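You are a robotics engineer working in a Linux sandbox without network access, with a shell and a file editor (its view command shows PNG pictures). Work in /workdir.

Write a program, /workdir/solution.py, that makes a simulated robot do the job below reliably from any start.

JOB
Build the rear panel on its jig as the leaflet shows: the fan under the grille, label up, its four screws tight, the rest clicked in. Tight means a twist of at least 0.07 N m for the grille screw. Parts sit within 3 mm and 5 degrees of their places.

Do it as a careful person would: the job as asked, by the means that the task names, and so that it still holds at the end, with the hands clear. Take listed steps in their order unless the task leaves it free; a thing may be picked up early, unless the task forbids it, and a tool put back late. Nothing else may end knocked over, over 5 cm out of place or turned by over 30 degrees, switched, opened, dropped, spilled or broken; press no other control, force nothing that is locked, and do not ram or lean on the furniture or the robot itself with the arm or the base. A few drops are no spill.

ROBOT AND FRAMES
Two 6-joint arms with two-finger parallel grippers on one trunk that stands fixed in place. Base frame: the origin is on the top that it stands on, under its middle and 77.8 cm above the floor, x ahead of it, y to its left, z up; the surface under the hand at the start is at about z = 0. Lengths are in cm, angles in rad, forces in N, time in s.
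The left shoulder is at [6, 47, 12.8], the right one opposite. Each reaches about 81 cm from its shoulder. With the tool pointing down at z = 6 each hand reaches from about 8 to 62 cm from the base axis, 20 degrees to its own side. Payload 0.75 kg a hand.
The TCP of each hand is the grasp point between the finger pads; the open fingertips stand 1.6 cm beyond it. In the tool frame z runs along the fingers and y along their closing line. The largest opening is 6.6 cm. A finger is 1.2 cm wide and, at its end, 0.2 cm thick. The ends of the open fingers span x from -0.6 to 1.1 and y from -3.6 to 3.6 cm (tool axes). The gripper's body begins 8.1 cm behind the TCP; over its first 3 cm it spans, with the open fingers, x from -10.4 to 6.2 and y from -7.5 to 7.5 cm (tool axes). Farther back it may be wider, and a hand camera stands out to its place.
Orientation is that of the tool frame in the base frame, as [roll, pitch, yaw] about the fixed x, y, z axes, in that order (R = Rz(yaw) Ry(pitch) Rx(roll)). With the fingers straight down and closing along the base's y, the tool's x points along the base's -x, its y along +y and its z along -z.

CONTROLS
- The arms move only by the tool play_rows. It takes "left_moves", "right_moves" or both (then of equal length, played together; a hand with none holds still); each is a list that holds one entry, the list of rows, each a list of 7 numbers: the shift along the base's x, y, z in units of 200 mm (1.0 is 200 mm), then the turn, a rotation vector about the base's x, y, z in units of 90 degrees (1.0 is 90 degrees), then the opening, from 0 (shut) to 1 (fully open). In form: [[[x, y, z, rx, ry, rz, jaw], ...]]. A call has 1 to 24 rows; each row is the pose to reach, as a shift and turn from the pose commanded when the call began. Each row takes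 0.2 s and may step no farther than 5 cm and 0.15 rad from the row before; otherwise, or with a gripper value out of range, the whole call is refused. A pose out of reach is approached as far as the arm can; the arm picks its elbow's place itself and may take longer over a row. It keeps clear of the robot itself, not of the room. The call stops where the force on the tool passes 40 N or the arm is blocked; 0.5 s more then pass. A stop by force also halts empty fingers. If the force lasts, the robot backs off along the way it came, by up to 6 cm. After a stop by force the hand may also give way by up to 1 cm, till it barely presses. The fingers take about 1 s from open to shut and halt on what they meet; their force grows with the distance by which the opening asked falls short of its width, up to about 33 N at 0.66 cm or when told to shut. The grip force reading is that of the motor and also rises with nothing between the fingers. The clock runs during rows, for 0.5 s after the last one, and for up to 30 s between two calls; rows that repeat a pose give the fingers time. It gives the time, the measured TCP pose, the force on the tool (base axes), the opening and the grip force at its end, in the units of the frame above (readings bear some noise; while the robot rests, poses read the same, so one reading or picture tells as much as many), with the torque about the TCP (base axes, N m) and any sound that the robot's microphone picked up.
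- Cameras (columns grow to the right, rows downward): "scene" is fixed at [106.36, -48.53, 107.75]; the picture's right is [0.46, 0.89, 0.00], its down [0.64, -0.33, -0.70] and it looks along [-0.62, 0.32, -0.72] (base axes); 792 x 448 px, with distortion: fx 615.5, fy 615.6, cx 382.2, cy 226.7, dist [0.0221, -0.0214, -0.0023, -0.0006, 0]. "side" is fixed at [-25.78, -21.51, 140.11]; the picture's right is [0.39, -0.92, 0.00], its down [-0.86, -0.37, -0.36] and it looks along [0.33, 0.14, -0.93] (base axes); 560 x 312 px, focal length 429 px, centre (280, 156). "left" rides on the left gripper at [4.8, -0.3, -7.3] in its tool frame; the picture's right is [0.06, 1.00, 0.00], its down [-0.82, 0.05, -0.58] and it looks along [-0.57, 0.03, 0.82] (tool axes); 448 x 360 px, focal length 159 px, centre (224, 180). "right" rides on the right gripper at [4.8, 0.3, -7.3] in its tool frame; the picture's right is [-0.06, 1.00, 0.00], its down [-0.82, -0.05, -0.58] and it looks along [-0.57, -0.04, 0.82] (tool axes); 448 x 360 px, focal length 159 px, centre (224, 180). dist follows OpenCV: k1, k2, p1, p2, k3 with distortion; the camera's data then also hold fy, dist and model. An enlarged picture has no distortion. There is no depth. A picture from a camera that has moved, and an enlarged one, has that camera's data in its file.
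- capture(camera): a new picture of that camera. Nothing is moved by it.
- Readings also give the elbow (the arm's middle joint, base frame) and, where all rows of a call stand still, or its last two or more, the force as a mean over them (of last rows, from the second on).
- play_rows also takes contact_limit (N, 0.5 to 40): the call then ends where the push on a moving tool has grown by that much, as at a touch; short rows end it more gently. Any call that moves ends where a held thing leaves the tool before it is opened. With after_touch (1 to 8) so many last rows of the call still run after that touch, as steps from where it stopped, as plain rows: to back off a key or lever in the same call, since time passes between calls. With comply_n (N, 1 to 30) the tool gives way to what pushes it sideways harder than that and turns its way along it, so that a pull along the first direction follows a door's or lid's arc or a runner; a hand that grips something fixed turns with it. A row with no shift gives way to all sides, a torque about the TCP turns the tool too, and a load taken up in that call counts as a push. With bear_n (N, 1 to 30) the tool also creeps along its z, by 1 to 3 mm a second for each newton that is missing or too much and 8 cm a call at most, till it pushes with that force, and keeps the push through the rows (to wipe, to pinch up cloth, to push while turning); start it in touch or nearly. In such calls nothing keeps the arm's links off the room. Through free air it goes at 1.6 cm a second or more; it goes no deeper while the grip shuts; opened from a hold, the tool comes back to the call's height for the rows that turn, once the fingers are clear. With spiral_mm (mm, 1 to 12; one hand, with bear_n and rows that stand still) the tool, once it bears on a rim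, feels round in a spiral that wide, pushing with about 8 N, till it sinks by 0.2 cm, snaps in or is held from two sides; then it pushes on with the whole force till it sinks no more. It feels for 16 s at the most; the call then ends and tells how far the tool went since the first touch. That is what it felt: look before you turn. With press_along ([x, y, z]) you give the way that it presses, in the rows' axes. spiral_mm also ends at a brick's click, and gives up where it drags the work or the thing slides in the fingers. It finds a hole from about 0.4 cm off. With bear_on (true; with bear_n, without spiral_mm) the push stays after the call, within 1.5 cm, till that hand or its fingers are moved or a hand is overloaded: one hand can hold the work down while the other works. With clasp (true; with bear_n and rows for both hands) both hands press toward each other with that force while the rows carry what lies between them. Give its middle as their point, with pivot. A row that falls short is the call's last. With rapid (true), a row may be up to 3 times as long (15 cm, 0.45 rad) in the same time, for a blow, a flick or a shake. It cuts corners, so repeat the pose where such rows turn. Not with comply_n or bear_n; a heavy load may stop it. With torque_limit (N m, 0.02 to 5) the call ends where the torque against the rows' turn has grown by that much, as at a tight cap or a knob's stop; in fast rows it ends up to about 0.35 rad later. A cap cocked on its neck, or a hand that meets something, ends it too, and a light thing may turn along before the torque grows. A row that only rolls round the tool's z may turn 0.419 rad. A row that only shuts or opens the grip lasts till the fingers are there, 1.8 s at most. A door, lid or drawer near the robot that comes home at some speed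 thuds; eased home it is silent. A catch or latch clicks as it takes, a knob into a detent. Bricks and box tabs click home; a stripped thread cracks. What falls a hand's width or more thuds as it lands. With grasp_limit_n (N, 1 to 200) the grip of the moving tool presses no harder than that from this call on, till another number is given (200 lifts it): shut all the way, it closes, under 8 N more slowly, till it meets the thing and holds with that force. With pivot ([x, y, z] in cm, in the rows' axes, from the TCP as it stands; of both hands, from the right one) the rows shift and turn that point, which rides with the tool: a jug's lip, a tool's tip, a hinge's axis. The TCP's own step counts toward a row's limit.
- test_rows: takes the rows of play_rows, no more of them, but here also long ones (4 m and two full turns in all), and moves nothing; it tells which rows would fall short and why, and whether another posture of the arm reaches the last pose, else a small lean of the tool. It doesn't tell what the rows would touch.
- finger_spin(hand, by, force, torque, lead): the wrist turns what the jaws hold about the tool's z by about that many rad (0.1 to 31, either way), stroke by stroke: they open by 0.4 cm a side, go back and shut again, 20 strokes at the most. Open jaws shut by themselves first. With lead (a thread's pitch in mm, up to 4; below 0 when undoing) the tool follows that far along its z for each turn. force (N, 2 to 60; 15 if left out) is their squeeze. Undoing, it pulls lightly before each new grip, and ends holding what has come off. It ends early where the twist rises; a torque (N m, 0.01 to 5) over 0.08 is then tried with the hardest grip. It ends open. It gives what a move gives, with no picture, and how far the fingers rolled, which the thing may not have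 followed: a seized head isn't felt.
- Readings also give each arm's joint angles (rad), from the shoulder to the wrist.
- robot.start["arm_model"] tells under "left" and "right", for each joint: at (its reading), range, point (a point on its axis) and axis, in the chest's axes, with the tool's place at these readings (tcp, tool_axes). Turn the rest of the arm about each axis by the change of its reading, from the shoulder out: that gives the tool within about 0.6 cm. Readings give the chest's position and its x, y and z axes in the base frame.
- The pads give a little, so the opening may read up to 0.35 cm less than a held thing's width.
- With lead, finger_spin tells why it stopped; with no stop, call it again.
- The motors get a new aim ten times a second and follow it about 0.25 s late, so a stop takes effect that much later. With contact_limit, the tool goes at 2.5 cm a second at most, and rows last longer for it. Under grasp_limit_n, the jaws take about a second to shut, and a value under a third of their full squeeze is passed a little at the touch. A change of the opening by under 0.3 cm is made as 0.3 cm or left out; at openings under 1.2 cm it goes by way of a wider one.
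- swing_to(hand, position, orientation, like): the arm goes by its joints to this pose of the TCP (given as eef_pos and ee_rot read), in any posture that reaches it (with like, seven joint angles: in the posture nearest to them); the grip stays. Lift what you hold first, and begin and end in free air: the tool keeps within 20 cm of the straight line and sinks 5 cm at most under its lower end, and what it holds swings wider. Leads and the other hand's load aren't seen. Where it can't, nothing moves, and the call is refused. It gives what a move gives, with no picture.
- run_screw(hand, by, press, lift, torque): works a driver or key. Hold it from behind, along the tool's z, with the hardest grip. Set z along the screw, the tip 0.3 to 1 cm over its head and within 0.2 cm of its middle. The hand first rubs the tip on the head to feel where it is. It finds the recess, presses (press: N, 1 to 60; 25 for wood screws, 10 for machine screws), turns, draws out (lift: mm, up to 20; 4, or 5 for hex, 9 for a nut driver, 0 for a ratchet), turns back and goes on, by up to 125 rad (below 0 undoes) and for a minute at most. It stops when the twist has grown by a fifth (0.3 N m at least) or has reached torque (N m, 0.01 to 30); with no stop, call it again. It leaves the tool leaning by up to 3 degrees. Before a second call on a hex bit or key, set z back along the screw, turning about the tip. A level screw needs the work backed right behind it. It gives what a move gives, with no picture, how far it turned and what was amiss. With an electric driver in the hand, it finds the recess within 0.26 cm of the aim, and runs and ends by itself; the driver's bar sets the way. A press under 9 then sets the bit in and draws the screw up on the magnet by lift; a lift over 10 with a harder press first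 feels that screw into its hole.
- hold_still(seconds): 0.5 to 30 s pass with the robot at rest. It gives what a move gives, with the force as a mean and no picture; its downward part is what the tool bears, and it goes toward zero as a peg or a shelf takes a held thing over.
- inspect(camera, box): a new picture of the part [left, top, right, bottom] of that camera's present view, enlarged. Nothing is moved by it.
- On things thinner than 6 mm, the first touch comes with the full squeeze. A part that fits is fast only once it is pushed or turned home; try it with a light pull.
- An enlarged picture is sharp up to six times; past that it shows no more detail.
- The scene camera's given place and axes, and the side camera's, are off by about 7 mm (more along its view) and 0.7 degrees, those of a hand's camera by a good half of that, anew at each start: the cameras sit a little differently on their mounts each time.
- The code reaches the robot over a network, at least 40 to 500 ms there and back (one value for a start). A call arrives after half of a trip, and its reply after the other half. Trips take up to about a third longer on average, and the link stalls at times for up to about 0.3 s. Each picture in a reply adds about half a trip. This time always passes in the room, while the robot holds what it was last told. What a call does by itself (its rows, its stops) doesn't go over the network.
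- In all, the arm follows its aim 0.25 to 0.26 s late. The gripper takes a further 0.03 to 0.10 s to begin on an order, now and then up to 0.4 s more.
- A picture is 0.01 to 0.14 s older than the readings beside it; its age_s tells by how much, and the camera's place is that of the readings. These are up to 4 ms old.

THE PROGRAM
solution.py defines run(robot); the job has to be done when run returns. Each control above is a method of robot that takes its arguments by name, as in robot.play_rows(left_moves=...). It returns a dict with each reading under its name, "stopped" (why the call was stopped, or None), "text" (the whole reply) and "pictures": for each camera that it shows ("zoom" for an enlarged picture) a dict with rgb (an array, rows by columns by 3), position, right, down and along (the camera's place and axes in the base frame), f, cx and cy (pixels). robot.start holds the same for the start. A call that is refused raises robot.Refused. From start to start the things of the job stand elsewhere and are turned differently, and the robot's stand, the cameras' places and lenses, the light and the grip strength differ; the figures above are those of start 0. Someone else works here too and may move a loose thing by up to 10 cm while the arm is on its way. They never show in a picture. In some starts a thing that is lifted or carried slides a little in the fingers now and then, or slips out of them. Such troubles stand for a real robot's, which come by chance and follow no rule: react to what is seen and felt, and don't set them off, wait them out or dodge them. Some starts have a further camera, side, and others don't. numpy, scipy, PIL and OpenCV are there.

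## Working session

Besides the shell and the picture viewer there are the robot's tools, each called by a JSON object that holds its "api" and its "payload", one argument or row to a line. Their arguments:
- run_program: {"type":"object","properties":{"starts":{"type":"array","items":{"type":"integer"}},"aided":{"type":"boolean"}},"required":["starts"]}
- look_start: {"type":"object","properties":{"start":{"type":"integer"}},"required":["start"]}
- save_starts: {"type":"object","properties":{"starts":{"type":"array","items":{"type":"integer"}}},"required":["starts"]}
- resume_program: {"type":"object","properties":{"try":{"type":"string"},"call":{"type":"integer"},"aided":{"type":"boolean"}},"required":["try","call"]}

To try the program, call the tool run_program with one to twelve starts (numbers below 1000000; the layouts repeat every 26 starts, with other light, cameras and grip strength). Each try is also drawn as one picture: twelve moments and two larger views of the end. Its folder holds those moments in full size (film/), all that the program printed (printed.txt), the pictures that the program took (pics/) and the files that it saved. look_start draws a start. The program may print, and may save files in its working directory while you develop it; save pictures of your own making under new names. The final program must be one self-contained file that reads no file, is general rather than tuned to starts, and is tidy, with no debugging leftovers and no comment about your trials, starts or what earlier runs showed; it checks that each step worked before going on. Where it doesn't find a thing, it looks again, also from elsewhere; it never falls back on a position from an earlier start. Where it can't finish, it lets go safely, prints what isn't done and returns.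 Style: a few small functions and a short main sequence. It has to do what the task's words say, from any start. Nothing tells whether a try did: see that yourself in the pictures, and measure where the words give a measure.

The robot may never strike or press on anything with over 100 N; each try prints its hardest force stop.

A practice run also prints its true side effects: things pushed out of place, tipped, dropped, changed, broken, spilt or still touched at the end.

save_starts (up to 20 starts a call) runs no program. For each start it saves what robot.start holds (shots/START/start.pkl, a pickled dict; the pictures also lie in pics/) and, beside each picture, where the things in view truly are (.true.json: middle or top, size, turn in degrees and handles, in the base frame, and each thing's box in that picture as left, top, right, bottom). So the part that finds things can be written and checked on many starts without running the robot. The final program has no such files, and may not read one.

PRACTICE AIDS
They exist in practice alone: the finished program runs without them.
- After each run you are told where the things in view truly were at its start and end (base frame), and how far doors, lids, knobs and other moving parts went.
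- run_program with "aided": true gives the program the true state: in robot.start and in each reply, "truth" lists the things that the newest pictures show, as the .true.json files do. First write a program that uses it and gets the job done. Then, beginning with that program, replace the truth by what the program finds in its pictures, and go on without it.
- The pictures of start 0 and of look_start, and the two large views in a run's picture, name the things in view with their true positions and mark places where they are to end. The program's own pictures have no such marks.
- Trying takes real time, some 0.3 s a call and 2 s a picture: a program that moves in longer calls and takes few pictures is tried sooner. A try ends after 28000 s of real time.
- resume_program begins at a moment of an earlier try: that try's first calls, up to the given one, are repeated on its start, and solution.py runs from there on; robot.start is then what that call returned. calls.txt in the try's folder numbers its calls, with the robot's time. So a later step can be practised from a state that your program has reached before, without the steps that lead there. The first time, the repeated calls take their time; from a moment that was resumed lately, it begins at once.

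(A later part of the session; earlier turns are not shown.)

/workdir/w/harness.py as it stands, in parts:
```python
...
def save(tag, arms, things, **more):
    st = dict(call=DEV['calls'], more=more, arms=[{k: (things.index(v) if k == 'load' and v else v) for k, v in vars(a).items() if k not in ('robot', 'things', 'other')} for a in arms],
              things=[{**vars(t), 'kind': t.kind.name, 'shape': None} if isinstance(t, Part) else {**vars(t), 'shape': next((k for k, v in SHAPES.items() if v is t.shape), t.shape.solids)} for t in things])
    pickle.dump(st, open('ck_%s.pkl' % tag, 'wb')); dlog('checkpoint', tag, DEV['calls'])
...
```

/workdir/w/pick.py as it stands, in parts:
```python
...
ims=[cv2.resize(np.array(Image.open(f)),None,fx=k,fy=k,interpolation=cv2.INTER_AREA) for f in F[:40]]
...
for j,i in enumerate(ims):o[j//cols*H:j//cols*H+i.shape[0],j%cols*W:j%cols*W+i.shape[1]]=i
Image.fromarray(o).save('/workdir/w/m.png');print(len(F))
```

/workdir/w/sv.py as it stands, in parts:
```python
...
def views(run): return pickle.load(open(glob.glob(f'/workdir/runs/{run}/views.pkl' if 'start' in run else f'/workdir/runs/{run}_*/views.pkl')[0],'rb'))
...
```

{"api": "run_program", "payload": {
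  "starts": [0,1,2,3,4,5,6,7,8,9,10,11],
  "aided": true
}}

```text
start 0: the program ran to its end; ended at 2648 s after 1306 calls; force stops 0; side effects: none; picture: runs/067_start0/film.png
truly, at the start (base frame, cm): exhaust fan middle [15.1, -4.4, 1.3], turned -85.0 degrees; rear panel middle [40.4, 1.8, 0.8], turned -90.0 degrees; grille screw middle [32.8, -8.6, 0.7], turned 41.0 degrees; grille screw middle [26.7, -5.8, 1.4], turned -34.0 degrees; grille screw middle [36.3, -19.0, 0.4], turned 0.0 degrees; power inlet middle [33.5, 45.3, 1.3], turned 176.0 degrees; snap-in rocker middle [25.5, 34.8, 0.8], turned -49.0 degrees; port blank middle [33.0, 25.5, 0.9], turned -155.0 degrees; grommet middle [22.8, -46.9, 0.7], turned 113.0 degrees; grommet middle [14.6, -30.0, 0.7], turned 161.0 degrees; slot blank middle [49.0, 23.5, 0.9], turned -67.0 degrees; slot blank middle [40.6, 37.5, 0.9], turned 177.0 degrees; slot blank middle [21.9, 27.4, 0.9], turned -115.0 degrees; slot blank middle [17.6, 15.4, 0.9], turned -177.0 degrees; cross screwdriver middle [34.5, -28.6, 10.1], turned -90.0 degrees; rear panel leaflet middle [59.3, -2.6, 13.3], turned -89.0 degrees
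truly, at the end (base frame, cm): exhaust fan middle [25.8, 6.0, 2.3], turned -90.0 degrees; rear panel middle [25.8, -2.0, 4.3], turned -90.0 degrees; grille screw middle [23.3, 8.5, 3.4], turned 15.0 degrees; grille screw middle [28.3, 8.5, 3.4], turned -128.0 degrees; power inlet middle [23.8, 12.0, 3.1], turned -90.0 degrees; snap-in rocker middle [27.9, 12.0, 3.4], turned -91.0 degrees; port blank middle [23.7, -4.2, 4.0], turned 90.0 degrees; grommet middle [28.2, -6.4, 3.7], turned 174.0 degrees; grommet middle [28.2, -2.0, 3.7], turned 162.0 degrees; slot blank middle [25.8, -15.0, 4.0], turned 90.0 degrees; slot blank middle [25.8, -17.0, 4.0], turned 90.0 degrees; slot blank middle [25.8, -13.0, 4.0], turned 90.0 degrees; slot blank middle [25.8, -10.9, 4.0], turned -90.0 degrees; electric cross screwdriver middle [34.4, -37.3, 15.9], turned -90.0 degrees; way bar (green end pushed in: it drives in; red: o middle [33.9, -37.3, 10.8], slid to 0.5 (shut -0.5, open 0.5); cross screwdriver middle [34.5, -28.6, 10.1], turned -90.0 degrees
truly, parts that move: way bar (green end pushed in: it drives in; red: o slides from -5 (shut) to 5 (open) mm: 5 at the start, 5 to 5 on the way, 5 at the end; exhaust fan rotor turns from 0 (shut) to 360 (open) degrees: 0 at the start, -0.9 to 0.2 on the way, -0.9 at the end
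[331] fit screw 2: the screw is not where it was
[1306] The rear panel is built.
[1306] real 1168 s, 1306 calls

start 1: the program ran to its end; ended at 3648 s after 1814 calls; force stops 6, the hardest at 43 N; side effects: none; picture: runs/067_start1/film.png
truly, at the start (base frame, cm): exhaust fan middle [8.3, 15.4, 1.3], turned -27.0 degrees; rear panel middle [42.3, 10.1, 0.8], turned -86.0 degrees; grille screw middle [11.7, -6.6, 0.4], turned -133.0 degrees; grille screw middle [15.2, -9.6, 0.4], turned -131.0 degrees; grille screw middle [4.7, -21.3, 0.4], turned -16.0 degrees; power inlet middle [29.9, 48.1, 1.3], turned -120.0 degrees; snap-in rocker middle [6.3, 32.8, 0.8], turned 10.0 degrees; port blank middle [45.8, 38.3, 0.9], turned -70.0 degrees; grommet middle [12.2, -15.3, 0.7], turned 167.0 degrees; grommet middle [25.5, -29.4, 0.7], turned 157.0 degrees; slot blank middle [37.4, 34.0, 0.9], turned -176.0 degrees; slot blank middle [21.8, 52.3, 0.9], turned 44.0 degrees; slot blank middle [43.6, 56.5, 0.9], turned 78.0 degrees; slot blank middle [17.7, 31.5, 0.9], turned 57.0 degrees; electric cross screwdriver middle [34.4, -27.3, 15.9], turned -90.0 degrees; way bar (green end pushed in: it drives in; red: o middle [33.9, -27.3, 10.8], slid to 0.5 (shut -0.5, open 0.5)
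truly, at the end (base frame, cm): exhaust fan middle [25.8, 16.0, 2.3], turned -90.0 degrees; rear panel middle [25.8, 8.0, 4.3], turned -90.0 degrees; grille screw middle [28.3, 13.5, 3.4], turned -34.0 degrees; grille screw middle [28.3, 18.5, 3.4], turned -29.0 degrees; grille screw middle [23.3, 18.5, 3.4], turned 101.0 degrees; power inlet middle [23.8, 22.0, 3.1], turned -90.0 degrees; snap-in rocker middle [27.9, 22.0, 3.4], turned -90.0 degrees; port blank middle [23.7, 5.8, 4.0], turned -90.0 degrees; grommet middle [28.2, 8.0, 3.7], turned -173.0 degrees; grommet middle [28.2, 3.6, 3.7], turned 158.0 degrees; slot blank middle [25.8, -2.9, 4.0], turned -90.0 degrees; slot blank middle [25.8, -4.9, 4.0], turned 90.0 degrees; slot blank middle [25.8, -7.0, 4.0], turned -90.0 degrees; slot blank middle [25.8, -0.9, 4.0], turned 90.0 degrees; electric cross screwdriver middle [34.4, -27.3, 15.9], turned -90.0 degrees; way bar (green end pushed in: it drives in; red: o middle [33.9, -27.3, 10.8], slid to 0.5 (shut -0.5, open 0.5)
truly, parts that move: way bar (green end pushed in: it drives in; red: o slides from -5 (shut) to 5 (open) mm: 5 at the start, 5 to 5 on the way, 5 at the end; exhaust fan rotor turns from 0 (shut) to 360 (open) degrees: 0 at the start, -1.3 to 0.1 on the way, -0.4 at the end; electric cross screwdriver shaft turns from 0 (shut) to 360 (open) degrees: 0 at the start, 0 to 0 on the way, 0 at the end
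[162] clear the jig: the screw is not where it was
[490] fit screw 3: the screw does not go in
[1313] fit rocker 1: the rocker does not go in
[1322] clear the jig: the rocker is not where it was
[1573] fit grommet 1: the grommet does not go in
[1814] The rear panel is built.
[1814] real 2067 s, 1814 calls

start 2: the program ran to its end; ended at 2248 s after 1231 calls; force stops 0; side effects: none; picture: runs/067_start2/film.png
truly, at the start (base frame, cm): exhaust fan middle [10.2, -1.2, 1.3], turned -179.0 degrees; rear panel middle [41.4, -1.6, 0.8], turned -87.0 degrees; grille screw middle [28.4, -8.6, 1.4], turned 108.0 degrees; grille screw middle [0.2, -12.2, 0.4], turned 9.0 degrees; grille screw middle [26.9, -4.4, 1.4], turned -161.0 degrees; power inlet middle [10.0, 11.9, 1.3], turned 58.0 degrees; snap-in rocker middle [24.8, 33.8, 0.8], turned 32.0 degrees; port blank middle [53.3, 27.6, 0.9], turned 126.0 degrees; grommet middle [15.5, -12.5, 0.7], turned -99.0 degrees; grommet middle [13.9, -29.7, 0.7], turned 71.0 degrees; slot blank middle [31.3, 27.4, 0.9], turned -28.0 degrees; slot blank middle [39.0, 25.4, 0.9], turned -149.0 degrees; slot blank middle [14.8, 18.6, 0.9], turned 4.0 degrees; slot blank middle [20.5, 26.6, 0.9], turned 14.0 degrees; cross screwdriver middle [34.5, -28.6, 10.1], turned -90.0 degrees; rear panel leaflet middle [61.4, -9.9, 13.3], turned -84.0 degrees
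truly, at the end (base frame, cm): exhaust fan middle [25.8, 6.0, 2.3], turned -90.0 degrees; rear panel middle [25.8, -2.0, 4.3], turned -90.0 degrees; power inlet middle [23.8, 12.0, 3.1], turned -89.0 degrees; snap-in rocker middle [27.9, 12.0, 3.4], turned -90.0 degrees; port blank middle [23.7, -4.2, 4.0], turned 90.0 degrees; grommet middle [28.2, -2.0, 3.7], turned -100.0 degrees; grommet middle [28.2, -6.4, 3.7], turned 64.0 degrees; slot blank middle [25.8, -17.0, 4.0], turned -90.0 degrees; slot blank middle [25.8, -15.0, 4.0], turned 90.0 degrees; slot blank middle [25.8, -10.9, 4.0], turned -90.0 degrees; slot blank middle [25.8, -13.0, 4.0], turned -90.0 degrees; electric cross screwdriver middle [34.4, -37.3, 15.9], turned -90.0 degrees; way bar (green end pushed in: it drives in; red: o middle [33.9, -37.3, 10.8], slid to 0.5 (shut -0.5, open 0.5); cross screwdriver middle [34.5, -28.6, 10.1], turned -90.0 degrees
truly, parts that move: way bar (green end pushed in: it drives in; red: o slides from -5 (shut) to 5 (open) mm: 5 at the start, 5 to 5 on the way, 5 at the end; exhaust fan rotor turns from 0 (shut) to 360 (open) degrees: 0 at the start, -0.4 to 1.8 on the way, 0.6 at the end; electric cross screwdriver shaft turns from 0 (shut) to 360 (open) degrees: 0 at the start, 0 to 0 on the way, 0 at the end
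[1231] The rear panel is built.
[1231] real 1082 s, 1231 calls

start 3: the program ran to its end; ended at 1103 s after 514 calls; force stops 0; side effects: none; picture: runs/067_start3/film.png
truly, at the start (base frame, cm): exhaust fan middle [22.2, 39.6, 1.3], turned 93.0 degrees; rear panel middle [41.8, 6.5, 0.8], turned 97.0 degrees; grille screw middle [13.2, 7.9, 0.4], turned -125.0 degrees; grille screw middle [25.7, -15.0, 0.4], turned -159.0 degrees; grille screw middle [0.0, -17.8, 0.4], turned -108.0 degrees; grille screw middle [28.2, -6.0, 1.4], turned -106.0 degrees; power inlet middle [32.0, 48.8, 1.3], turned 50.0 degrees; snap-in rocker middle [20.8, 31.4, 0.8], turned -99.0 degrees; port blank middle [25.6, 58.1, 0.9], turned -132.0 degrees; grommet middle [4.3, -6.8, 0.7], turned 54.0 degrees; grommet middle [12.5, -25.4, 0.7], turned -145.0 degrees; slot blank middle [46.6, 33.4, 0.9], turned -95.0 degrees; slot blank middle [35.6, 30.1, 0.9], turned -179.0 degrees; slot blank middle [13.8, 17.3, 0.9], turned 131.0 degrees; slot blank middle [54.9, 39.2, 0.9], turned 83.0 degrees; electric cross screwdriver middle [34.4, -27.3, 15.9], turned -90.0 degrees
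truly, at the end (base frame, cm): exhaust fan middle [25.8, 16.0, 2.3], turned -90.0 degrees; rear panel middle [25.8, 8.0, 4.3], turned -90.0 degrees; grille screw middle [23.3, 18.5, 3.8], turned 53.0 degrees; grille screw middle [25.7, -15.0, 0.4], turned -159.0 degrees; grille screw middle [28.3, 13.5, 3.8], turned 155.0 degrees; power inlet middle [32.0, 48.8, 1.3], turned 50.0 degrees; snap-in rocker middle [20.8, 31.4, 0.8], turned -99.0 degrees; port blank middle [25.6, 58.1, 0.9], turned -132.0 degrees; grommet middle [4.3, -6.8, 0.7], turned 54.0 degrees; grommet middle [12.5, -25.4, 0.7], turned -145.0 degrees; slot blank middle [46.6, 33.4, 0.9], turned -95.0 degrees; slot blank middle [35.6, 30.1, 0.9], turned -179.0 degrees; slot blank middle [13.8, 17.3, 0.9], turned 131.0 degrees; slot blank middle [54.9, 39.2, 0.9], turned 83.0 degrees; cross screwdriver middle [34.5, -18.6, 10.1], turned -90.0 degrees; electric cross screwdriver shaft middle [34.5, -27.3, 5.5], turned to 0.0 degrees (shut 0.0, open 360.0)
truly, parts that move: exhaust fan rotor turns from 0 (shut) to 360 (open) degrees: 0 at the start, 0 to 0.2 on the way, 0.1 at the end; way bar (green end pushed in: it drives in; red: o slides from -5 (shut) to 5 (open) mm: 5 at the start, 5 to 5 on the way, 5 at the end; electric cross screwdriver shaft turns from 0 (shut) to 360 (open) degrees: 0 at the start, 0 to 0 on the way, 0 at the end
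[294] fit screw 2: the screw is not where it was
[309] fit screw 2: the screw is not where it was
[363] fit screw 3: the screw is not where it was
[378] fit screw 3: the screw is not where it was
[414] fit screw 3: the screw is not where it was
[429] fit screw 3: the screw is not where it was
[484] fit screw 4: the screw is not where it was
[499] fit screw 4: the screw is not where it was
[514] fit screw 4: the screw is not where it was
[514] Traceback (most recent call last):
  File "solution.py", line 1600, in run
    try: experiment(Spy(robot))
         ~~~~~~~~~~^^^^^^^^^^^^
  File "solution.py", line 1701, in experiment
    def experiment(robot): _run(robot)
                           ~~~~^^^^^^^
  File "solution.py", line 1518, in run
    build(arms, things, mounted)
    ~~~~~^^^^^^^^^^^^^^^^^^^^^^^
  File "solution.py", line 1694, in build
    try: _build(arms, things, mounted)
         ~~~~~~^^^^^^^^^^^^^^^^^^^^^^^
  File "solution.py", line 1482, in build
    while pending_step := next(pending(things, mounted), None):
                          ~~~~^^^^^^^^^^^^^^^^^^^^^^^^^^^^^^^^
  File "solution.py", line 1689, in pending
    if DEV.get('troubles', 0) > DEV.get('limit', 8) and 'arms' in DEV: raise Enough
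                                                                       ^^^^^^^^^^^^
<run_path>.Enough

[514] real 475 s, 514 calls

start 4: the program ran to its end; ended at 2905 s after 1540 calls; force stops 0; side effects: none; picture: runs/067_start4/film.png
truly, at the start (base frame, cm): exhaust fan middle [5.7, 30.4, 1.3], turned 145.0 degrees; rear panel middle [41.2, 3.8, 0.8], turned -86.0 degrees; grille screw middle [27.6, 5.2, 1.4], turned -136.0 degrees; grille screw middle [23.3, -2.0, 1.4], turned -174.0 degrees; grille screw middle [25.8, 1.2, 1.4], turned -179.0 degrees; power inlet middle [13.7, 19.8, 1.3], turned 90.0 degrees; snap-in rocker middle [39.5, 28.3, 0.8], turned 61.0 degrees; port blank middle [21.9, 33.5, 0.9], turned 6.0 degrees; grommet middle [14.2, -18.1, 0.7], turned -18.0 degrees; grommet middle [12.8, -28.6, 0.7], turned 8.0 degrees; slot blank middle [38.3, 43.0, 0.9], turned -77.0 degrees; slot blank middle [50.4, 27.8, 0.9], turned 177.0 degrees; slot blank middle [6.5, 10.7, 0.9], turned 15.0 degrees; slot blank middle [33.5, 26.1, 0.9], turned 151.0 degrees; cross screwdriver middle [34.5, -28.6, 10.1], turned -90.0 degrees; rear panel leaflet middle [61.9, -1.5, 13.3], turned -95.0 degrees
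truly, at the end (base frame, cm): exhaust fan middle [25.8, 6.0, 2.3], turned -90.0 degrees; rear panel middle [25.8, -2.0, 4.3], turned -90.0 degrees; grille screw middle [23.3, 8.5, 3.4], turned -1.0 degrees; grille screw middle [28.3, 3.5, 3.4], turned 95.0 degrees; grille screw middle [28.3, 8.5, 3.4], turned 175.0 degrees; grille screw middle [23.3, 3.5, 3.4], turned -114.0 degrees; power inlet middle [23.8, 12.0, 3.1], turned -90.0 degrees; snap-in rocker middle [27.9, 12.0, 3.4], turned -90.0 degrees; port blank middle [23.7, -4.2, 4.0], turned -90.0 degrees; grommet middle [28.2, -2.0, 3.7], turned -43.0 degrees; grommet middle [28.2, -6.4, 3.7], turned 11.0 degrees; slot blank middle [25.8, -17.0, 4.0], turned 90.0 degrees; slot blank middle [25.8, -14.9, 4.0], turned 90.0 degrees; slot blank middle [25.8, -10.9, 4.0], turned -90.0 degrees; slot blank middle [25.8, -12.9, 4.0], turned 90.0 degrees; electric cross screwdriver middle [34.4, -37.3, 15.9], turned -90.0 degrees
truly, parts that move: way bar (green end pushed in: it drives in; red: o slides from -5 (shut) to 5 (open) mm: 5 at the start, 5 to 5 on the way, 5 at the end; exhaust fan rotor turns from 0 (shut) to 360 (open) degrees: 0 at the start, -0.6 to 0.4 on the way, -0.4 at the end; electric cross screwdriver shaft turns from 0 (shut) to 360 (open) degrees: 0 at the start, 0 to 0 on the way, 0 at the end
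[211] clear the jig: the screw is not where it was
[284] fit panel 1: the panel is not where it was
[1118] fit rocker 1: the rocker does not go in
[1125] clear the jig: the rocker is not where it was
[1232] fit grommet 1: the grommet is not where it was
[1540] The rear panel is built.
[1540] real 1419 s, 1540 calls

start 5: the program ran to its end; ended at 2712 s after 1578 calls; force stops 12, the hardest at 45 N; side effects: none; picture: runs/067_start5/film.png
truly, at the start (base frame, cm): exhaust fan middle [29.9, 38.7, 1.3], turned -150.0 degrees; rear panel middle [39.8, 2.8, 0.8], turned -93.0 degrees; grille screw middle [14.8, -22.4, 0.4], turned 128.0 degrees; grille screw middle [12.2, -4.1, 0.4], turned 27.0 degrees; grille screw middle [2.3, -18.2, 0.4], turned 84.0 degrees; grille screw middle [25.7, -18.8, 0.4], turned -121.0 degrees; power inlet middle [11.5, 19.2, 1.3], turned -43.0 degrees; snap-in rocker middle [37.5, 40.1, 0.8], turned 69.0 degrees; port blank middle [40.1, 27.3, 0.9], turned -101.0 degrees; grommet middle [26.9, -34.0, 0.7], turned -10.0 degrees; grommet middle [4.3, -13.1, 0.7], turned -69.0 degrees; slot blank middle [22.2, 29.3, 0.9], turned -39.0 degrees; slot blank middle [32.6, 26.0, 0.9], turned -10.0 degrees; slot blank middle [10.1, 4.2, 0.9], turned 99.0 degrees; slot blank middle [47.1, 35.9, 0.9], turned -14.0 degrees; cross screwdriver middle [34.5, -23.6, 10.1], turned -90.0 degrees
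truly, at the end (base frame, cm): exhaust fan middle [25.8, 11.0, 2.3], turned -90.0 degrees; rear panel middle [25.8, 3.0, 4.3], turned -90.0 degrees; power inlet middle [23.8, 17.0, 3.1], turned -90.0 degrees; snap-in rocker middle [27.9, 17.0, 3.4], turned -90.0 degrees; port blank middle [23.7, 0.8, 4.0], turned -90.0 degrees; grommet middle [28.2, -1.4, 3.7], turned -88.0 degrees; grommet middle [28.2, 3.0, 3.7], turned -121.0 degrees; slot blank middle [25.8, -9.9, 4.0], turned -90.0 degrees; slot blank middle [25.8, -7.9, 4.0], turned -90.0 degrees; slot blank middle [25.8, -5.9, 4.0], turned 90.0 degrees; slot blank middle [25.8, -12.0, 4.0], turned -90.0 degrees; electric cross screwdriver middle [34.4, -32.3, 15.9], turned -90.0 degrees; way bar (green end pushed in: it drives in; red: o middle [33.9, -32.3, 10.8], slid to 0.5 (shut -0.5, open 0.5); electric cross screwdriver shaft middle [34.5, -32.3, 5.5], turned to 0.0 degrees (shut 0.0, open 360.0); cross screwdriver middle [34.5, -23.6, 10.1], turned -90.0 degrees; divider middle [24.0, -81.5, 4.4], turned -90.0 degrees
truly, parts that move: exhaust fan rotor turns from 0 (shut) to 360 (open) degrees: 0 at the start, -0.5 to 1.9 on the way, 1.8 at the end; way bar (green end pushed in: it drives in; red: o slides from -5 (shut) to 5 (open) mm: 5 at the start, 5 to 5 on the way, 5 at the end; electric cross screwdriver shaft turns from 0 (shut) to 360 (open) degrees: 0 at the start, 0 to 0 on the way, 0 at the end
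[1149] fit grommet 2: the grommet does not go in
[1305] fit grommet 2: the grommet does not go in
[1454] fit slot blank 3: the slot blank cannot be put down as it is held
[1467] fit slot blank 3: the slot blank cannot be put down as it is held
[1505] fit slot blank 3: the slot blank cannot be put down as it is held
[1578] The rear panel is built.
[1578] real 1431 s, 1578 calls

start 6: the program ran to its end; ended at 1061 s after 643 calls; force stops 0; side effects: none; picture: runs/067_start6/film.png
truly, at the start (base frame, cm): exhaust fan middle [4.9, 19.2, 1.3], turned -162.0 degrees; rear panel middle [40.2, 0.1, 0.8], turned -87.0 degrees; grille screw middle [17.8, -37.0, 0.4], turned 123.0 degrees; grille screw middle [14.1, -30.9, 0.4], turned -140.0 degrees; power inlet middle [12.8, 1.0, 1.3], turned 135.0 degrees; snap-in rocker middle [28.7, 30.1, 0.8], turned 176.0 degrees; port blank middle [17.9, 37.4, 0.9], turned 165.0 degrees; grommet middle [9.4, -24.9, 0.7], turned -124.0 degrees; grommet middle [11.7, -14.0, 0.7], turned -7.0 degrees; slot blank middle [9.7, 10.2, 0.9], turned 55.0 degrees; slot blank middle [22.8, 26.5, 0.9], turned 29.0 degrees; slot blank middle [40.0, 24.7, 0.9], turned 139.0 degrees; slot blank middle [13.0, 27.7, 0.9], turned -29.0 degrees; cross screwdriver middle [34.5, -28.6, 10.1], turned -90.0 degrees; electric cross screwdriver middle [34.4, -37.3, 15.9], turned -90.0 degrees; way bar (green end pushed in: it drives in; red: o middle [33.9, -37.3, 10.8], slid to 0.5 (shut -0.5, open 0.5)
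truly, at the end (base frame, cm): exhaust fan middle [25.8, 6.0, 2.3], turned -90.0 degrees; rear panel middle [25.8, -2.0, 4.3], turned -90.0 degrees; grille screw middle [17.9, -36.9, 0.4], turned 81.0 degrees; power inlet middle [12.8, 1.0, 1.3], turned 135.0 degrees; snap-in rocker middle [28.7, 30.1, 0.8], turned 176.0 degrees; port blank middle [17.9, 37.4, 0.9], turned 165.0 degrees; grommet middle [9.4, -24.9, 0.7], turned -124.0 degrees; grommet middle [11.7, -14.0, 0.7], turned -7.0 degrees; slot blank middle [9.7, 10.2, 0.9], turned 55.0 degrees; slot blank middle [22.8, 26.5, 0.9], turned 29.0 degrees; slot blank middle [40.0, 24.7, 0.9], turned 139.0 degrees; slot blank middle [13.0, 27.7, 0.9], turned -29.0 degrees; way bar (green end pushed in: it drives in; red: o middle [33.9, -37.3, 10.8], slid to 0.5 (shut -0.5, open 0.5); cross screwdriver middle [34.5, -28.6, 10.1], turned -90.0 degrees; electric cross screwdriver middle [34.4, -37.3, 15.9], turned -90.0 degrees; exhaust fan rotor middle [25.8, 6.0, 2.2], turned to 0.1 degrees (shut 0.0, open 360.0)
truly, parts that move: way bar (green end pushed in: it drives in; red: o slides from -5 (shut) to 5 (open) mm: 5 at the start, 5 to 5 on the way, 5 at the end; exhaust fan rotor turns from 0 (shut) to 360 (open) degrees: 0 at the start, 0 to 0.3 on the way, 0.1 at the end; electric cross screwdriver shaft turns from 0 (shut) to 360 (open) degrees: 0 at the start, 0 to 0 on the way, 0 at the end
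[436] fit screw 4: the right hand does not get to its place
[462] fit screw 4: the right hand does not get to its place
[489] fit screw 4: the right hand does not get to its place
[515] fit screw 4: the right hand does not get to its place
[540] fit screw 4: the right hand does not get to its place
[565] fit screw 4: the right hand does not get to its place
[592] fit screw 4: the right hand does not get to its place
[617] fit screw 4: the right hand does not get to its place
[643] fit screw 4: the right hand does not get to its place
[643] Traceback (most recent call last):
  File "solution.py", line 1600, in run
    try: experiment(Spy(robot))
         ~~~~~~~~~~^^^^^^^^^^^^
  File "solution.py", line 1701, in experiment
    def experiment(robot): _run(robot)
                           ~~~~^^^^^^^
  File "solution.py", line 1518, in run
    build(arms, things, mounted)
    ~~~~~^^^^^^^^^^^^^^^^^^^^^^^
  File "solution.py", line 1694, in build
    try: _build(arms, things, mounted)
         ~~~~~~^^^^^^^^^^^^^^^^^^^^^^^
  File "solution.py", line 1482, in build
    while pending_step := next(pending(things, mounted), None):
                          ~~~~^^^^^^^^^^^^^^^^^^^^^^^^^^^^^^^^
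  File "solution.py", line 1689, in pending
    if DEV.get('troubles', 0) > DEV.get('limit', 8) and 'arms' in DEV: raise Enough
                                                                       ^^^^^^^^^^^^
<run_path>.Enough

[643] real 467 s, 643 calls

start 7: the program ran to its end; ended at 2250 s after 1189 calls; force stops 0; side effects: none; picture: runs/067_start7/film.png
truly, at the start (base frame, cm): exhaust fan middle [20.7, 55.1, 1.3], turned -133.0 degrees; rear panel middle [42.9, 9.8, 0.8], turned -88.0 degrees; grille screw middle [15.3, -14.0, 0.4], turned -124.0 degrees; grille screw middle [14.7, -3.8, 0.4], turned -139.0 degrees; grille screw middle [27.1, 15.3, 1.4], turned 121.0 degrees; grille screw middle [9.9, -17.3, 0.4], turned 66.0 degrees; power inlet middle [31.0, 47.0, 1.3], turned 43.0 degrees; snap-in rocker middle [22.8, 47.7, 0.8], turned 55.0 degrees; port blank middle [29.0, 35.9, 0.9], turned 40.0 degrees; grommet middle [44.8, -16.2, 0.7], turned -168.0 degrees; grommet middle [42.4, -11.0, 0.7], turned 121.0 degrees; slot blank middle [5.0, 21.8, 0.9], turned 78.0 degrees; slot blank middle [9.4, 13.1, 0.9], turned -109.0 degrees; slot blank middle [14.1, 34.8, 0.9], turned -112.0 degrees; slot blank middle [39.0, 40.1, 0.9], turned 169.0 degrees; electric cross screwdriver middle [34.4, -27.3, 15.9], turned -90.0 degrees
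truly, at the end (base frame, cm): exhaust fan middle [25.8, 16.0, 2.3], turned -90.0 degrees; rear panel middle [25.8, 8.0, 4.3], turned -90.0 degrees; grille screw middle [23.3, 18.5, 3.4], turned -19.0 degrees; power inlet middle [23.8, 22.0, 3.1], turned -90.0 degrees; snap-in rocker middle [27.9, 22.0, 3.4], turned -90.0 degrees; port blank middle [23.7, 5.8, 4.0], turned -90.0 degrees; grommet middle [28.2, 3.6, 3.7], turned -86.0 degrees; grommet middle [28.2, 8.0, 3.7], turned 170.0 degrees; slot blank middle [25.8, -2.9, 4.0], turned 90.0 degrees; slot blank middle [25.8, -0.9, 4.0], turned -90.0 degrees; slot blank middle [25.8, -5.0, 4.0], turned 90.0 degrees; slot blank middle [25.8, -7.0, 4.0], turned 90.0 degrees; electric cross screwdriver middle [34.4, -27.3, 15.9], turned -90.0 degrees; way bar (green end pushed in: it drives in; red: o middle [33.9, -27.3, 10.8], slid to 0.5 (shut -0.5, open 0.5); cross screwdriver middle [34.5, -18.6, 10.1], turned -90.0 degrees; divider middle [24.0, -76.5, 4.4], turned -90.0 degrees
truly, parts that move: exhaust fan rotor turns from 0 (shut) to 360 (open) degrees: 0 at the start, -0.2 to 2.6 on the way, 1.4 at the end; electric cross screwdriver shaft turns from 0 (shut) to 360 (open) degrees: 0 at the start, 0 to 0 on the way, 0 at the end; way bar (green end pushed in: it drives in; red: o slides from -5 (shut) to 5 (open) mm: 5 at the start, 5 to 5 on the way, 5 at the end
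[899] fit inlet 1: the inlet does not go in
[1189] The rear panel is built.
[1189] real 1121 s, 1189 calls

start 8: the program ran to its end; ended at 2648 s after 1409 calls; force stops 0; side effects: none; picture: runs/067_start8/film.png
truly, at the start (base frame, cm): exhaust fan middle [22.5, 42.4, 1.3], turned -157.0 degrees; rear panel middle [41.2, -2.4, 0.8], turned -92.0 degrees; grille screw middle [26.9, -13.0, 1.4], turned -131.0 degrees; grille screw middle [26.2, -6.8, 1.4], turned 118.0 degrees; grille screw middle [18.2, -13.3, 0.7], turned 163.0 degrees; grille screw middle [28.8, -16.1, 1.4], turned 51.0 degrees; power inlet middle [24.0, 19.4, 1.3], turned -136.0 degrees; snap-in rocker middle [10.1, 0.2, 0.8], turned 54.0 degrees; port blank middle [35.7, 28.9, 0.9], turned -4.0 degrees; grommet middle [40.9, -25.3, 0.7], turned -29.0 degrees; grommet middle [14.5, -30.4, 0.7], turned 46.0 degrees; slot blank middle [5.5, 29.2, 0.9], turned 147.0 degrees; slot blank middle [39.5, 23.1, 0.9], turned 105.0 degrees; slot blank middle [37.2, 18.1, 0.9], turned -86.0 degrees; slot blank middle [5.3, 17.6, 0.9], turned -29.0 degrees; cross screwdriver middle [34.5, -28.6, 10.1], turned -90.0 degrees
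truly, at the end (base frame, cm): exhaust fan middle [25.8, 6.0, 2.3], turned -90.0 degrees; rear panel middle [25.8, -2.0, 4.3], turned -90.0 degrees; power inlet middle [23.8, 12.0, 3.1], turned -90.0 degrees; snap-in rocker middle [27.9, 12.0, 3.4], turned -90.0 degrees; port blank middle [23.7, -4.2, 4.0], turned -90.0 degrees; grommet middle [28.2, -2.0, 3.7], turned 95.0 degrees; grommet middle [28.2, -6.4, 3.7], turned 62.0 degrees; slot blank middle [25.8, -17.0, 4.0], turned 90.0 degrees; slot blank middle [25.8, -14.9, 4.0], turned -90.0 degrees; slot blank middle [25.8, -10.9, 4.0], turned 90.0 degrees; slot blank middle [25.8, -12.9, 4.0], turned -90.0 degrees; electric cross screwdriver middle [34.4, -37.3, 15.9], turned -90.0 degrees; way bar (green end pushed in: it drives in; red: o middle [33.9, -37.3, 10.8], slid to 0.5 (shut -0.5, open 0.5); cross screwdriver middle [34.5, -28.6, 10.1], turned -90.0 degrees; electric cross screwdriver shaft middle [34.5, -37.3, 5.5], turned to 0.0 degrees (shut 0.0, open 360.0)
truly, parts that move: exhaust fan rotor turns from 0 (shut) to 360 (open) degrees: 0 at the start, -0.4 to 1.7 on the way, 1.7 at the end; electric cross screwdriver shaft turns from 0 (shut) to 360 (open) degrees: 0 at the start, 0 to 0 on the way, 0 at the end; way bar (green end pushed in: it drives in; red: o slides from -5 (shut) to 5 (open) mm: 5 at the start, 5 to 5 on the way, 5 at the end
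[232] fit fan 1: the left hand does not get to its place
[327] fit screw 2: the screw is not where it was
[340] fit screw 2: the screw is not where it was
[433] fit screw 3: the screw is not where it was
[476] fit screw 3: the screw is not where it was
[1409] The rear panel is built.
[1409] real 1200 s, 1409 calls

start 9: the program ran to its end; ended at 2791 s after 1442 calls; force stops 0; side effects: rp switch is still touched; picture: runs/067_start9/film.png
truly, at the start (base frame, cm): exhaust fan middle [7.0, 12.8, 1.3], turned 135.0 degrees; rear panel middle [42.0, 4.3, 0.8], turned -85.0 degrees; grille screw middle [33.2, 3.5, 0.7], turned -12.0 degrees; power inlet middle [41.6, 32.3, 1.3], turned 7.0 degrees; snap-in rocker middle [34.7, 41.9, 0.8], turned 156.0 degrees; port blank middle [23.9, 40.1, 0.9], turned 179.0 degrees; grommet middle [9.4, -33.1, 0.7], turned 62.0 degrees; grommet middle [17.3, -33.3, 0.7], turned 127.0 degrees; slot blank middle [40.1, 48.7, 0.9], turned 40.0 degrees; slot blank middle [18.3, 30.6, 0.9], turned -72.0 degrees; slot blank middle [57.6, 30.6, 0.9], turned -121.0 degrees; slot blank middle [31.5, 31.0, 0.9], turned -94.0 degrees; cross screwdriver middle [34.5, -23.6, 10.1], turned -90.0 degrees; electric cross screwdriver middle [34.4, -32.3, 15.9], turned -90.0 degrees; way bar (green end pushed in: it drives in; red: o middle [33.9, -32.3, 10.8], slid to 0.5 (shut -0.5, open 0.5); rear panel leaflet middle [61.0, 0.4, 13.3], turned -88.0 degrees
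truly, at the end (base frame, cm): exhaust fan middle [25.8, 11.0, 2.3], turned -90.0 degrees; rear panel middle [25.8, 3.0, 4.3], turned -90.0 degrees; grille screw middle [28.3, 8.5, 3.4], turned -119.0 degrees; grille screw middle [28.3, 13.5, 3.4], turned -123.0 degrees; grille screw middle [23.3, 13.5, 3.4], turned 53.0 degrees; power inlet middle [41.6, 32.3, 1.3], turned 7.0 degrees; snap-in rocker middle [28.0, 18.5, 7.3], turned 82.0 degrees; port blank middle [23.9, 40.1, 0.9], turned 179.0 degrees; grommet middle [9.4, -33.1, 0.7], turned 62.0 degrees; grommet middle [17.3, -33.3, 0.7], turned 127.0 degrees; slot blank middle [40.1, 48.7, 0.9], turned 40.0 degrees; slot blank middle [18.3, 30.6, 0.9], turned -72.0 degrees; slot blank middle [57.6, 30.6, 0.9], turned -121.0 degrees; slot blank middle [31.5, 31.0, 0.9], turned -94.0 degrees; exhaust fan rotor middle [25.8, 11.0, 2.2], turned to -1.0 degrees (shut 0.0, open 360.0); electric cross screwdriver middle [34.4, -32.3, 15.9], turned -90.0 degrees
truly, parts that move: way bar (green end pushed in: it drives in; red: o slides from -5 (shut) to 5 (open) mm: 5 at the start, 5 to 5 on the way, 5 at the end; electric cross screwdriver shaft turns from 0 (shut) to 360 (open) degrees: 0 at the start, 0 to 0 on the way, 0 at the end; exhaust fan rotor turns from 0 (shut) to 360 (open) degrees: 0 at the start, -1 to 0 on the way, -1 at the end
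[228] fit screw 1: the left hand does not get to its place
[231] fit screw 1: the screw is not where it was
[429] fit screw 3: the screw is not where it was
[492] fit screw 3: the screw is not where it was
[595] clear the jig: the screw is not where it was
[610] fit screw 4: the screw is not where it was
[718] fit screw 4: the screw is not where it was
[844] fit screw 4: the screw is not where it was
[1442] fit rocker 1: the rocker sits askew in the fingers
[1442] Traceback (most recent call last):
  File "solution.py", line 1600, in run
    try: experiment(Spy(robot))
         ~~~~~~~~~~^^^^^^^^^^^^
  File "solution.py", line 1701, in experiment
    def experiment(robot): _run(robot)
                           ~~~~^^^^^^^
  File "solution.py", line 1518, in run
    build(arms, things, mounted)
    ~~~~~^^^^^^^^^^^^^^^^^^^^^^^
  File "solution.py", line 1694, in build
    try: _build(arms, things, mounted)
         ~~~~~~^^^^^^^^^^^^^^^^^^^^^^^
  File "solution.py", line 1482, in build
    while pending_step := next(pending(things, mounted), None):
                          ~~~~^^^^^^^^^^^^^^^^^^^^^^^^^^^^^^^^
  File "solution.py", line 1689, in pending
    if DEV.get('troubles', 0) > DEV.get('limit', 8) and 'arms' in DEV: raise Enough
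                                                                       ^^^^^^^^^^^^
<run_path>.Enough

[1442] real 1168 s, 1442 calls

start 10: the program ran to its end; ended at 2729 s after 1481 calls; force stops 0; side effects: none; picture: runs/067_start10/film.png
truly, at the start (base frame, cm): exhaust fan middle [9.2, 9.7, 1.3], turned -4.0 degrees; rear panel middle [43.2, 6.9, 0.8], turned -91.0 degrees; grille screw middle [33.7, -6.0, 0.4], turned 163.0 degrees; grille screw middle [24.7, -37.5, 0.4], turned -147.0 degrees; grille screw middle [22.3, -3.3, 1.4], turned -142.0 degrees; grille screw middle [4.3, -34.5, 0.4], turned 136.0 degrees; power inlet middle [23.6, 35.0, 1.3], turned 88.0 degrees; snap-in rocker middle [18.2, 22.6, 0.8], turned -137.0 degrees; port blank middle [30.7, 27.1, 0.9], turned -73.0 degrees; grommet middle [4.9, -8.6, 0.7], turned 150.0 degrees; grommet middle [15.7, -13.6, 0.7], turned 123.0 degrees; slot blank middle [44.9, 38.4, 0.9], turned -176.0 degrees; slot blank middle [12.9, -0.5, 0.9], turned 152.0 degrees; slot blank middle [22.2, 49.4, 0.9], turned 151.0 degrees; slot blank middle [3.1, 30.9, 0.9], turned 103.0 degrees; cross screwdriver middle [34.5, -28.6, 10.1], turned -90.0 degrees
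truly, at the end (base frame, cm): exhaust fan middle [25.8, 6.0, 2.3], turned -90.0 degrees; rear panel middle [25.8, -2.0, 4.3], turned -90.0 degrees; power inlet middle [23.8, 12.0, 3.1], turned -91.0 degrees; snap-in rocker middle [27.9, 12.0, 3.4], turned -90.0 degrees; port blank middle [23.7, -4.2, 4.0], turned -90.0 degrees; grommet middle [28.2, -6.4, 3.7], turned -120.0 degrees; grommet middle [28.2, -2.0, 3.7], turned 73.0 degrees; slot blank middle [25.8, -14.9, 4.0], turned 90.0 degrees; slot blank middle [25.8, -10.9, 4.0], turned 90.0 degrees; slot blank middle [25.8, -17.0, 4.0], turned -90.0 degrees; slot blank middle [25.8, -12.9, 4.0], turned 90.0 degrees; electric cross screwdriver middle [34.4, -37.3, 15.9], turned -90.0 degrees; way bar (green end pushed in: it drives in; red: o middle [33.9, -37.3, 10.8], slid to 0.5 (shut -0.5, open 0.5); cross screwdriver middle [34.5, -28.6, 10.1], turned -90.0 degrees
truly, parts that move: way bar (green end pushed in: it drives in; red: o slides from -5 (shut) to 5 (open) mm: 5 at the start, 5 to 5 on the way, 5 at the end; exhaust fan rotor turns from 0 (shut) to 360 (open) degrees: 0 at the start, -2 to 0.3 on the way, -1.8 at the end; electric cross screwdriver shaft turns from 0 (shut) to 360 (open) degrees: 0 at the start, 0 to 0 on the way, 0 at the end
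[245] fit screw 1: the screw is not where it was
[268] fit screw 1: the screw is not where it was
[629] tighten screw 1: the right hand does not get to its place
[1118] fit port blank 1: the port blank is not where it was
[1481] The rear panel is built.
[1481] real 1191 s, 1481 calls

start 11: the program ran to its end; ended at 668 s after 323 calls; force stops 13, the hardest at 51 N; side effects: none; picture: runs/067_start11/film.png
truly, at the start (base frame, cm): exhaust fan middle [9.7, 22.2, 1.3], turned -160.0 degrees; rear panel middle [42.0, 3.0, 0.8], turned -95.0 degrees; grille screw middle [28.8, -0.7, 1.4], turned 128.0 degrees; power inlet middle [16.9, 19.7, 1.3], turned 174.0 degrees; snap-in rocker middle [24.5, 20.4, 0.8], turned 10.0 degrees; port blank middle [50.1, 28.7, 0.9], turned 12.0 degrees; grommet middle [11.1, -14.3, 0.7], turned -102.0 degrees; grommet middle [2.4, -30.5, 0.7], turned -140.0 degrees; slot blank middle [27.7, 28.0, 0.9], turned 173.0 degrees; slot blank middle [20.8, 28.0, 0.9], turned -40.0 degrees; slot blank middle [10.9, 11.5, 0.9], turned 8.0 degrees; slot blank middle [23.4, 46.2, 0.9], turned -28.0 degrees; cross screwdriver middle [34.5, -28.6, 10.1], turned -90.0 degrees; rear panel leaflet middle [62.9, -4.5, 13.3], turned -91.0 degrees; exhaust fan rotor middle [9.7, 22.2, 1.2], turned to 0.0 degrees (shut 0.0, open 360.0); electric cross screwdriver middle [34.4, -37.3, 15.9], turned -90.0 degrees
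truly, at the end (base frame, cm): exhaust fan middle [25.8, 6.0, 2.3], turned -90.0 degrees; rear panel middle [25.8, -2.0, 4.3], turned -90.0 degrees; grille screw middle [16.1, -12.7, 0.4], turned -168.0 degrees; grille screw middle [11.7, -6.5, 0.4], turned -100.0 degrees; grille screw middle [30.7, 0.1, 1.4], turned 91.0 degrees; grille screw middle [37.3, -16.5, 0.4], turned -70.0 degrees; power inlet middle [16.9, 19.7, 1.3], turned 174.0 degrees; snap-in rocker middle [24.5, 20.4, 0.8], turned 10.0 degrees; port blank middle [50.1, 28.7, 0.9], turned 12.0 degrees; grommet middle [11.1, -14.3, 0.7], turned -102.0 degrees; grommet middle [2.4, -30.5, 0.7], turned -140.0 degrees; slot blank middle [27.7, 28.0, 0.9], turned 173.0 degrees; slot blank middle [20.8, 28.0, 0.9], turned -40.0 degrees; slot blank middle [10.9, 11.5, 0.9], turned 8.0 degrees; slot blank middle [23.4, 46.2, 0.9], turned -28.0 degrees; exhaust fan rotor middle [25.8, 6.0, 2.2], turned to -0.3 degrees (shut 0.0, open 360.0)
truly, parts that move: exhaust fan rotor turns from 0 (shut) to 360 (open) degrees: 0 at the start, -0.3 to 0 on the way, -0.3 at the end; way bar (green end pushed in: it drives in; red: o slides from -5 (shut) to 5 (open) mm: 5 at the start, 5 to 5 on the way, 5 at the end; electric cross screwdriver shaft turns from 0 (shut) to 360 (open) degrees: 0 at the start, 0 to 0 on the way, 0 at the end
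[215] clear the jig: the right hand does not get to its place
[235] clear the jig: the left hand does not get to its place
[241] clear the jig: the left arm cannot get there
[244] clear the jig: the screw is not where it was
[292] clear the jig: the screw is not where it was
[323] clear the jig: the screw cannot be reached
[323] clear the jig: the screw cannot be reached
[323] clear the jig: the screw cannot be reached
[323] clear the jig: the screw cannot be reached
[323] Traceback (most recent call last):
  File "solution.py", line 1600, in run
    try: experiment(Spy(robot))
         ~~~~~~~~~~^^^^^^^^^^^^
  File "solution.py", line 1701, in experiment
    def experiment(robot): _run(robot)
                           ~~~~^^^^^^^
  File "solution.py", line 1518, in run
    build(arms, things, mounted)
    ~~~~~^^^^^^^^^^^^^^^^^^^^^^^
  File "solution.py", line 1694, in build
    try: _build(arms, things, mounted)
         ~~~~~~^^^^^^^^^^^^^^^^^^^^^^^
  File "solution.py", line 1482, in build
    while pending_step := next(pending(things, mounted), None):
                          ~~~~^^^^^^^^^^^^^^^^^^^^^^^^^^^^^^^^
  File "solution.py", line 1689, in pending
    if DEV.get('troubles', 0) > DEV.get('limit', 8) and 'arms' in DEV: raise Enough
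                                                                       ^^^^^^^^^^^^
<run_path>.Enough

[323] real 314 s, 323 calls
```

```bash
cd /workdir
cat > w/lg.sh <<'EOF'
#!/bin/bash
# lg.sh RUN [pattern] [lo] [hi]: key lines of a run's log
d=$1; [[ $d == *start* ]] || d="${d}_*"
grep -E "${2:-STEP|PLAN|GAUGE|ENTER|FITTED|PRINT|seated|TIGHT|stroke|identify}" /workdir/runs/$d/dev.txt | awk -F'[][]' -v lo=${3:-0} -v hi=${4:-99999} '$2>=lo && $2<=hi' | sed 's/array//g; s/  */ /g; s/\[ /[/g; s/ \]/]/g; s/play_rows //; s/_moves//' | cut -c1-${W:-200}
EOF
W=150 w/lg.sh 067_start3 "PLAN|PRINT|identify" 270 380
```

```text
[288] PLAN screw right from [25.9 -15.1 0.4] to [10.7 -16. 0.2] z 0.26 final False lean 3 3 w 0.85 1.7 s
[294] PRINT fit screw 2: the screw is not where it was
[307] identify 0.83 ('screw', ([25.93, -15.12, 0.38]), ([0.87, -0.43, 0.26])) area 1972
[307] PLAN screw right from [25.9 -15.1 0.4] to [14.6 7.7 0.2] z 0.26 final False lean 3 3 w 0.85 2.0 s
[309] PRINT fit screw 2: the screw is not where it was
[322] identify 0.81 ('screw', ([25.92, -15.13, 0.38]), ([0.88, -0.4 , 0.26])) area 1951
[322] PLAN screw left from [15.9 -22. 0.4] to [28.6 13.4 3.2] z 1.00 final True lean 39 36 w 0.85 1.4 s
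[327] identify 0.87 ('screw', ([15.97, -22.06, 0.38]), ([-0.51, 0.82, 0.26])) area 4539
[358] PLAN screw right from [25.9 -15.1 0.4] to [14.6 7.7 0.2] z 0.26 final False lean 3 3 w 0.85 2.4 s
[363] PRINT fit screw 3: the screw is not where it was
[376] identify 0.83 ('screw', ([25.93, -15.12, 0.38]), ([0.87, -0.43, 0.26])) area 1982
[376] PLAN screw right from [25.9 -15.1 0.4] to [46. -6.7 0.2] z 0.26 final False lean 3 3 w 0.85 1.9 s
[378] PRINT fit screw 3: the screw is not where it was
```

```bash
cd /workdir && cat w/pick.py | head -20; cat w/sv.py | head -40; cat > w/at.py <<'EOF'
"""at.py COLS SCALE RUN:CALL[,CALL..] ... -> w/m.png : the views taken at (or just before) these calls"""
import sys, pickle, numpy as np, cv2
from PIL import Image
cols, k = int(sys.argv[1]), float(sys.argv[2]); ims = []
for a in sys.argv[3:]:
    run, calls = a.split(':'); V = pickle.load(open('/workdir/runs/%s/views.pkl' % run, 'rb'))
    for c in calls.split(','):
        v = [v for v in V if v['call'] <= int(c)][-1]
        im = cv2.resize((255 * (v['rgb'][::-1, ::-1] / 255.) ** .75).astype(np.uint8), None, fx=k, fy=k, interpolation=cv2.INTER_AREA)
        cv2.putText(im, '%s:%d %s' % (run.split('start')[1], v['call'], v['side'][0]), (2, 12), 0, .45, (255, 255, 0), 1); ims.append(im)
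H = max(i.shape[0] for i in ims); W = max(i.shape[1] for i in ims); o = np.zeros((H * ((len(ims) + cols - 1) // cols), W * cols, 3), np.uint8)
for j, i in enumerate(ims): o[j // cols * H:j // cols * H + i.shape[0], j % cols * W:j % cols * W + i.shape[1]] = i
Image.fromarray(o).save('/workdir/w/m.png')
EOF
python w/at.py 5 0.6 067_start3:294,309,363 067_start0:331 067_start1:162 067_start4:211 067_start8:327,340,433,476 067_start9:231,429,492,595,610,718,844 067_start10:245,268 067_start11:244
```

```text
# pick.py COLS SCALE run:call ... -> montage of dbg pictures at these calls
import sys,glob,cv2,numpy as np
from PIL import Image
cols,k=int(sys.argv[1]),float(sys.argv[2]);F=[]
for a in sys.argv[3:]:
    r,c=a.split(':')
    for cc in c.split(','):
        lo,hi=(cc.split('-')*2)[:2]
        F+=[f for f in sorted(glob.glob(f'/workdir/runs/{r}/dbg/*.jpg')) if int(lo)<=int(f.split('/')[-1][:4])<=int(hi)]
ims=[cv2.resize(np.array(Image.open(f)),None,fx=k,fy=k,interpolation=cv2.INTER_AREA) for f in F[:40]]
H=max(i.shape[0] for i in ims);W=max(i.shape[1] for i in ims);o=np.zeros((H*((len(ims)+cols-1)//cols),W*cols,3),np.uint8)
for j,i in enumerate(ims):o[j//cols*H:j//cols*H+i.shape[0],j%cols*W:j%cols*W+i.shape[1]]=i
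Image.fromarray(o).save('/workdir/w/m.png');print(len(F))
import os,json,glob,sys;os.chdir('/tmp')
exec(open('/workdir/solution.py').read())
seek=_seek;np.set_printoptions(precision=2,suppress=True,linewidth=200)
def show(im,f='/workdir/w/m.png'): Image.fromarray(im).save(f)
def tile(ims,cols):
    H=max(i.shape[0] for i in ims);W=max(i.shape[1] for i in ims);o=np.zeros((H*((len(ims)+cols-1)//cols),W*cols,3),np.uint8)
    for k,i in enumerate(ims):o[k//cols*H:k//cols*H+i.shape[0],k%cols*W:k%cols*W+i.shape[1]]=i
    return o
def overlay(v,items,k=1,px=3,gamma=.75,crop=None):
    im=cv2.resize((255*(v.rgb/255.)**gamma).astype(np.uint8),None,fx=k,fy=k,interpolation=cv2.INTER_CUBIC);U=[]
    for (sh,T),col in zip(items,[(255,0,0),(255,255,0),(0,0,255),(255,0,255)]*9):
        P,_=sh.visible_edges(v,T,px);uv=((v.project(apply(T,P))+0.5)*k).astype(int);im[uv[:,1],uv[:,0]]=col;U.append(uv)
    if crop and len(U[0]):
        c=np.clip((U[0].min(0)+U[0].max(0))//2-crop//2,0,np.array(im.shape[1::-1])-crop);im=im[c[1]:c[1]+crop,c[0]:c[0]+crop]
    return np.ascontiguousarray(im[::-1,::-1])
def views(run): return pickle.load(open(glob.glob(f'/workdir/runs/{run}/views.pkl' if 'start' in run else f'/workdir/runs/{run}_*/views.pkl')[0],'rb'))
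def mk(v): return View(v,v['T'],[(fingers(v['w'],0,5.9,9),v['tool'])])
def plot(series,title='',W=260,H=200,ylim=None):
    im=np.full((H,W,3),255,np.uint8);xs=np.concatenate([s[0] for s in series]);ys=np.concatenate([s[1] for s in series])
    x0,x1=xs.min(),xs.max();y0,y1=ylim or (ys.min(),ys.max());X=lambda x:int(5+(x-x0)/(x1-x0+1e-9)*(W-10));Y=lambda y:int(H-5-(y-y0)/(y1-y0+1e-9)*(H-20))
    st=next(s for s in (.01,.02,.05,.1,.2,.5,1,2,5,10,20,50,100,1000) if (y1-y0)/s<8)
    for y in np.arange(np.ceil(y0/st)*st,y1,st): cv2.line(im,(0,Y(y)),(W,Y(y)),(200,200,200));cv2.putText(im,'%g'%round(y,3),(0,Y(y)),0,.35,(0,0,0))
    if x0<0<x1: cv2.line(im,(X(0),0),(X(0),H),(200,200,200))
    for x,y,c in series:
        for a,b in zip(x,y): cv2.circle(im,(X(a),Y(b)),1,dict(k=(0,0,0),b=(0,0,255),r=(255,0,0),g=(0,160,0))[c],-1)
    cv2.putText(im,title,(40,10),0,.4,(0,0,0));return im
```

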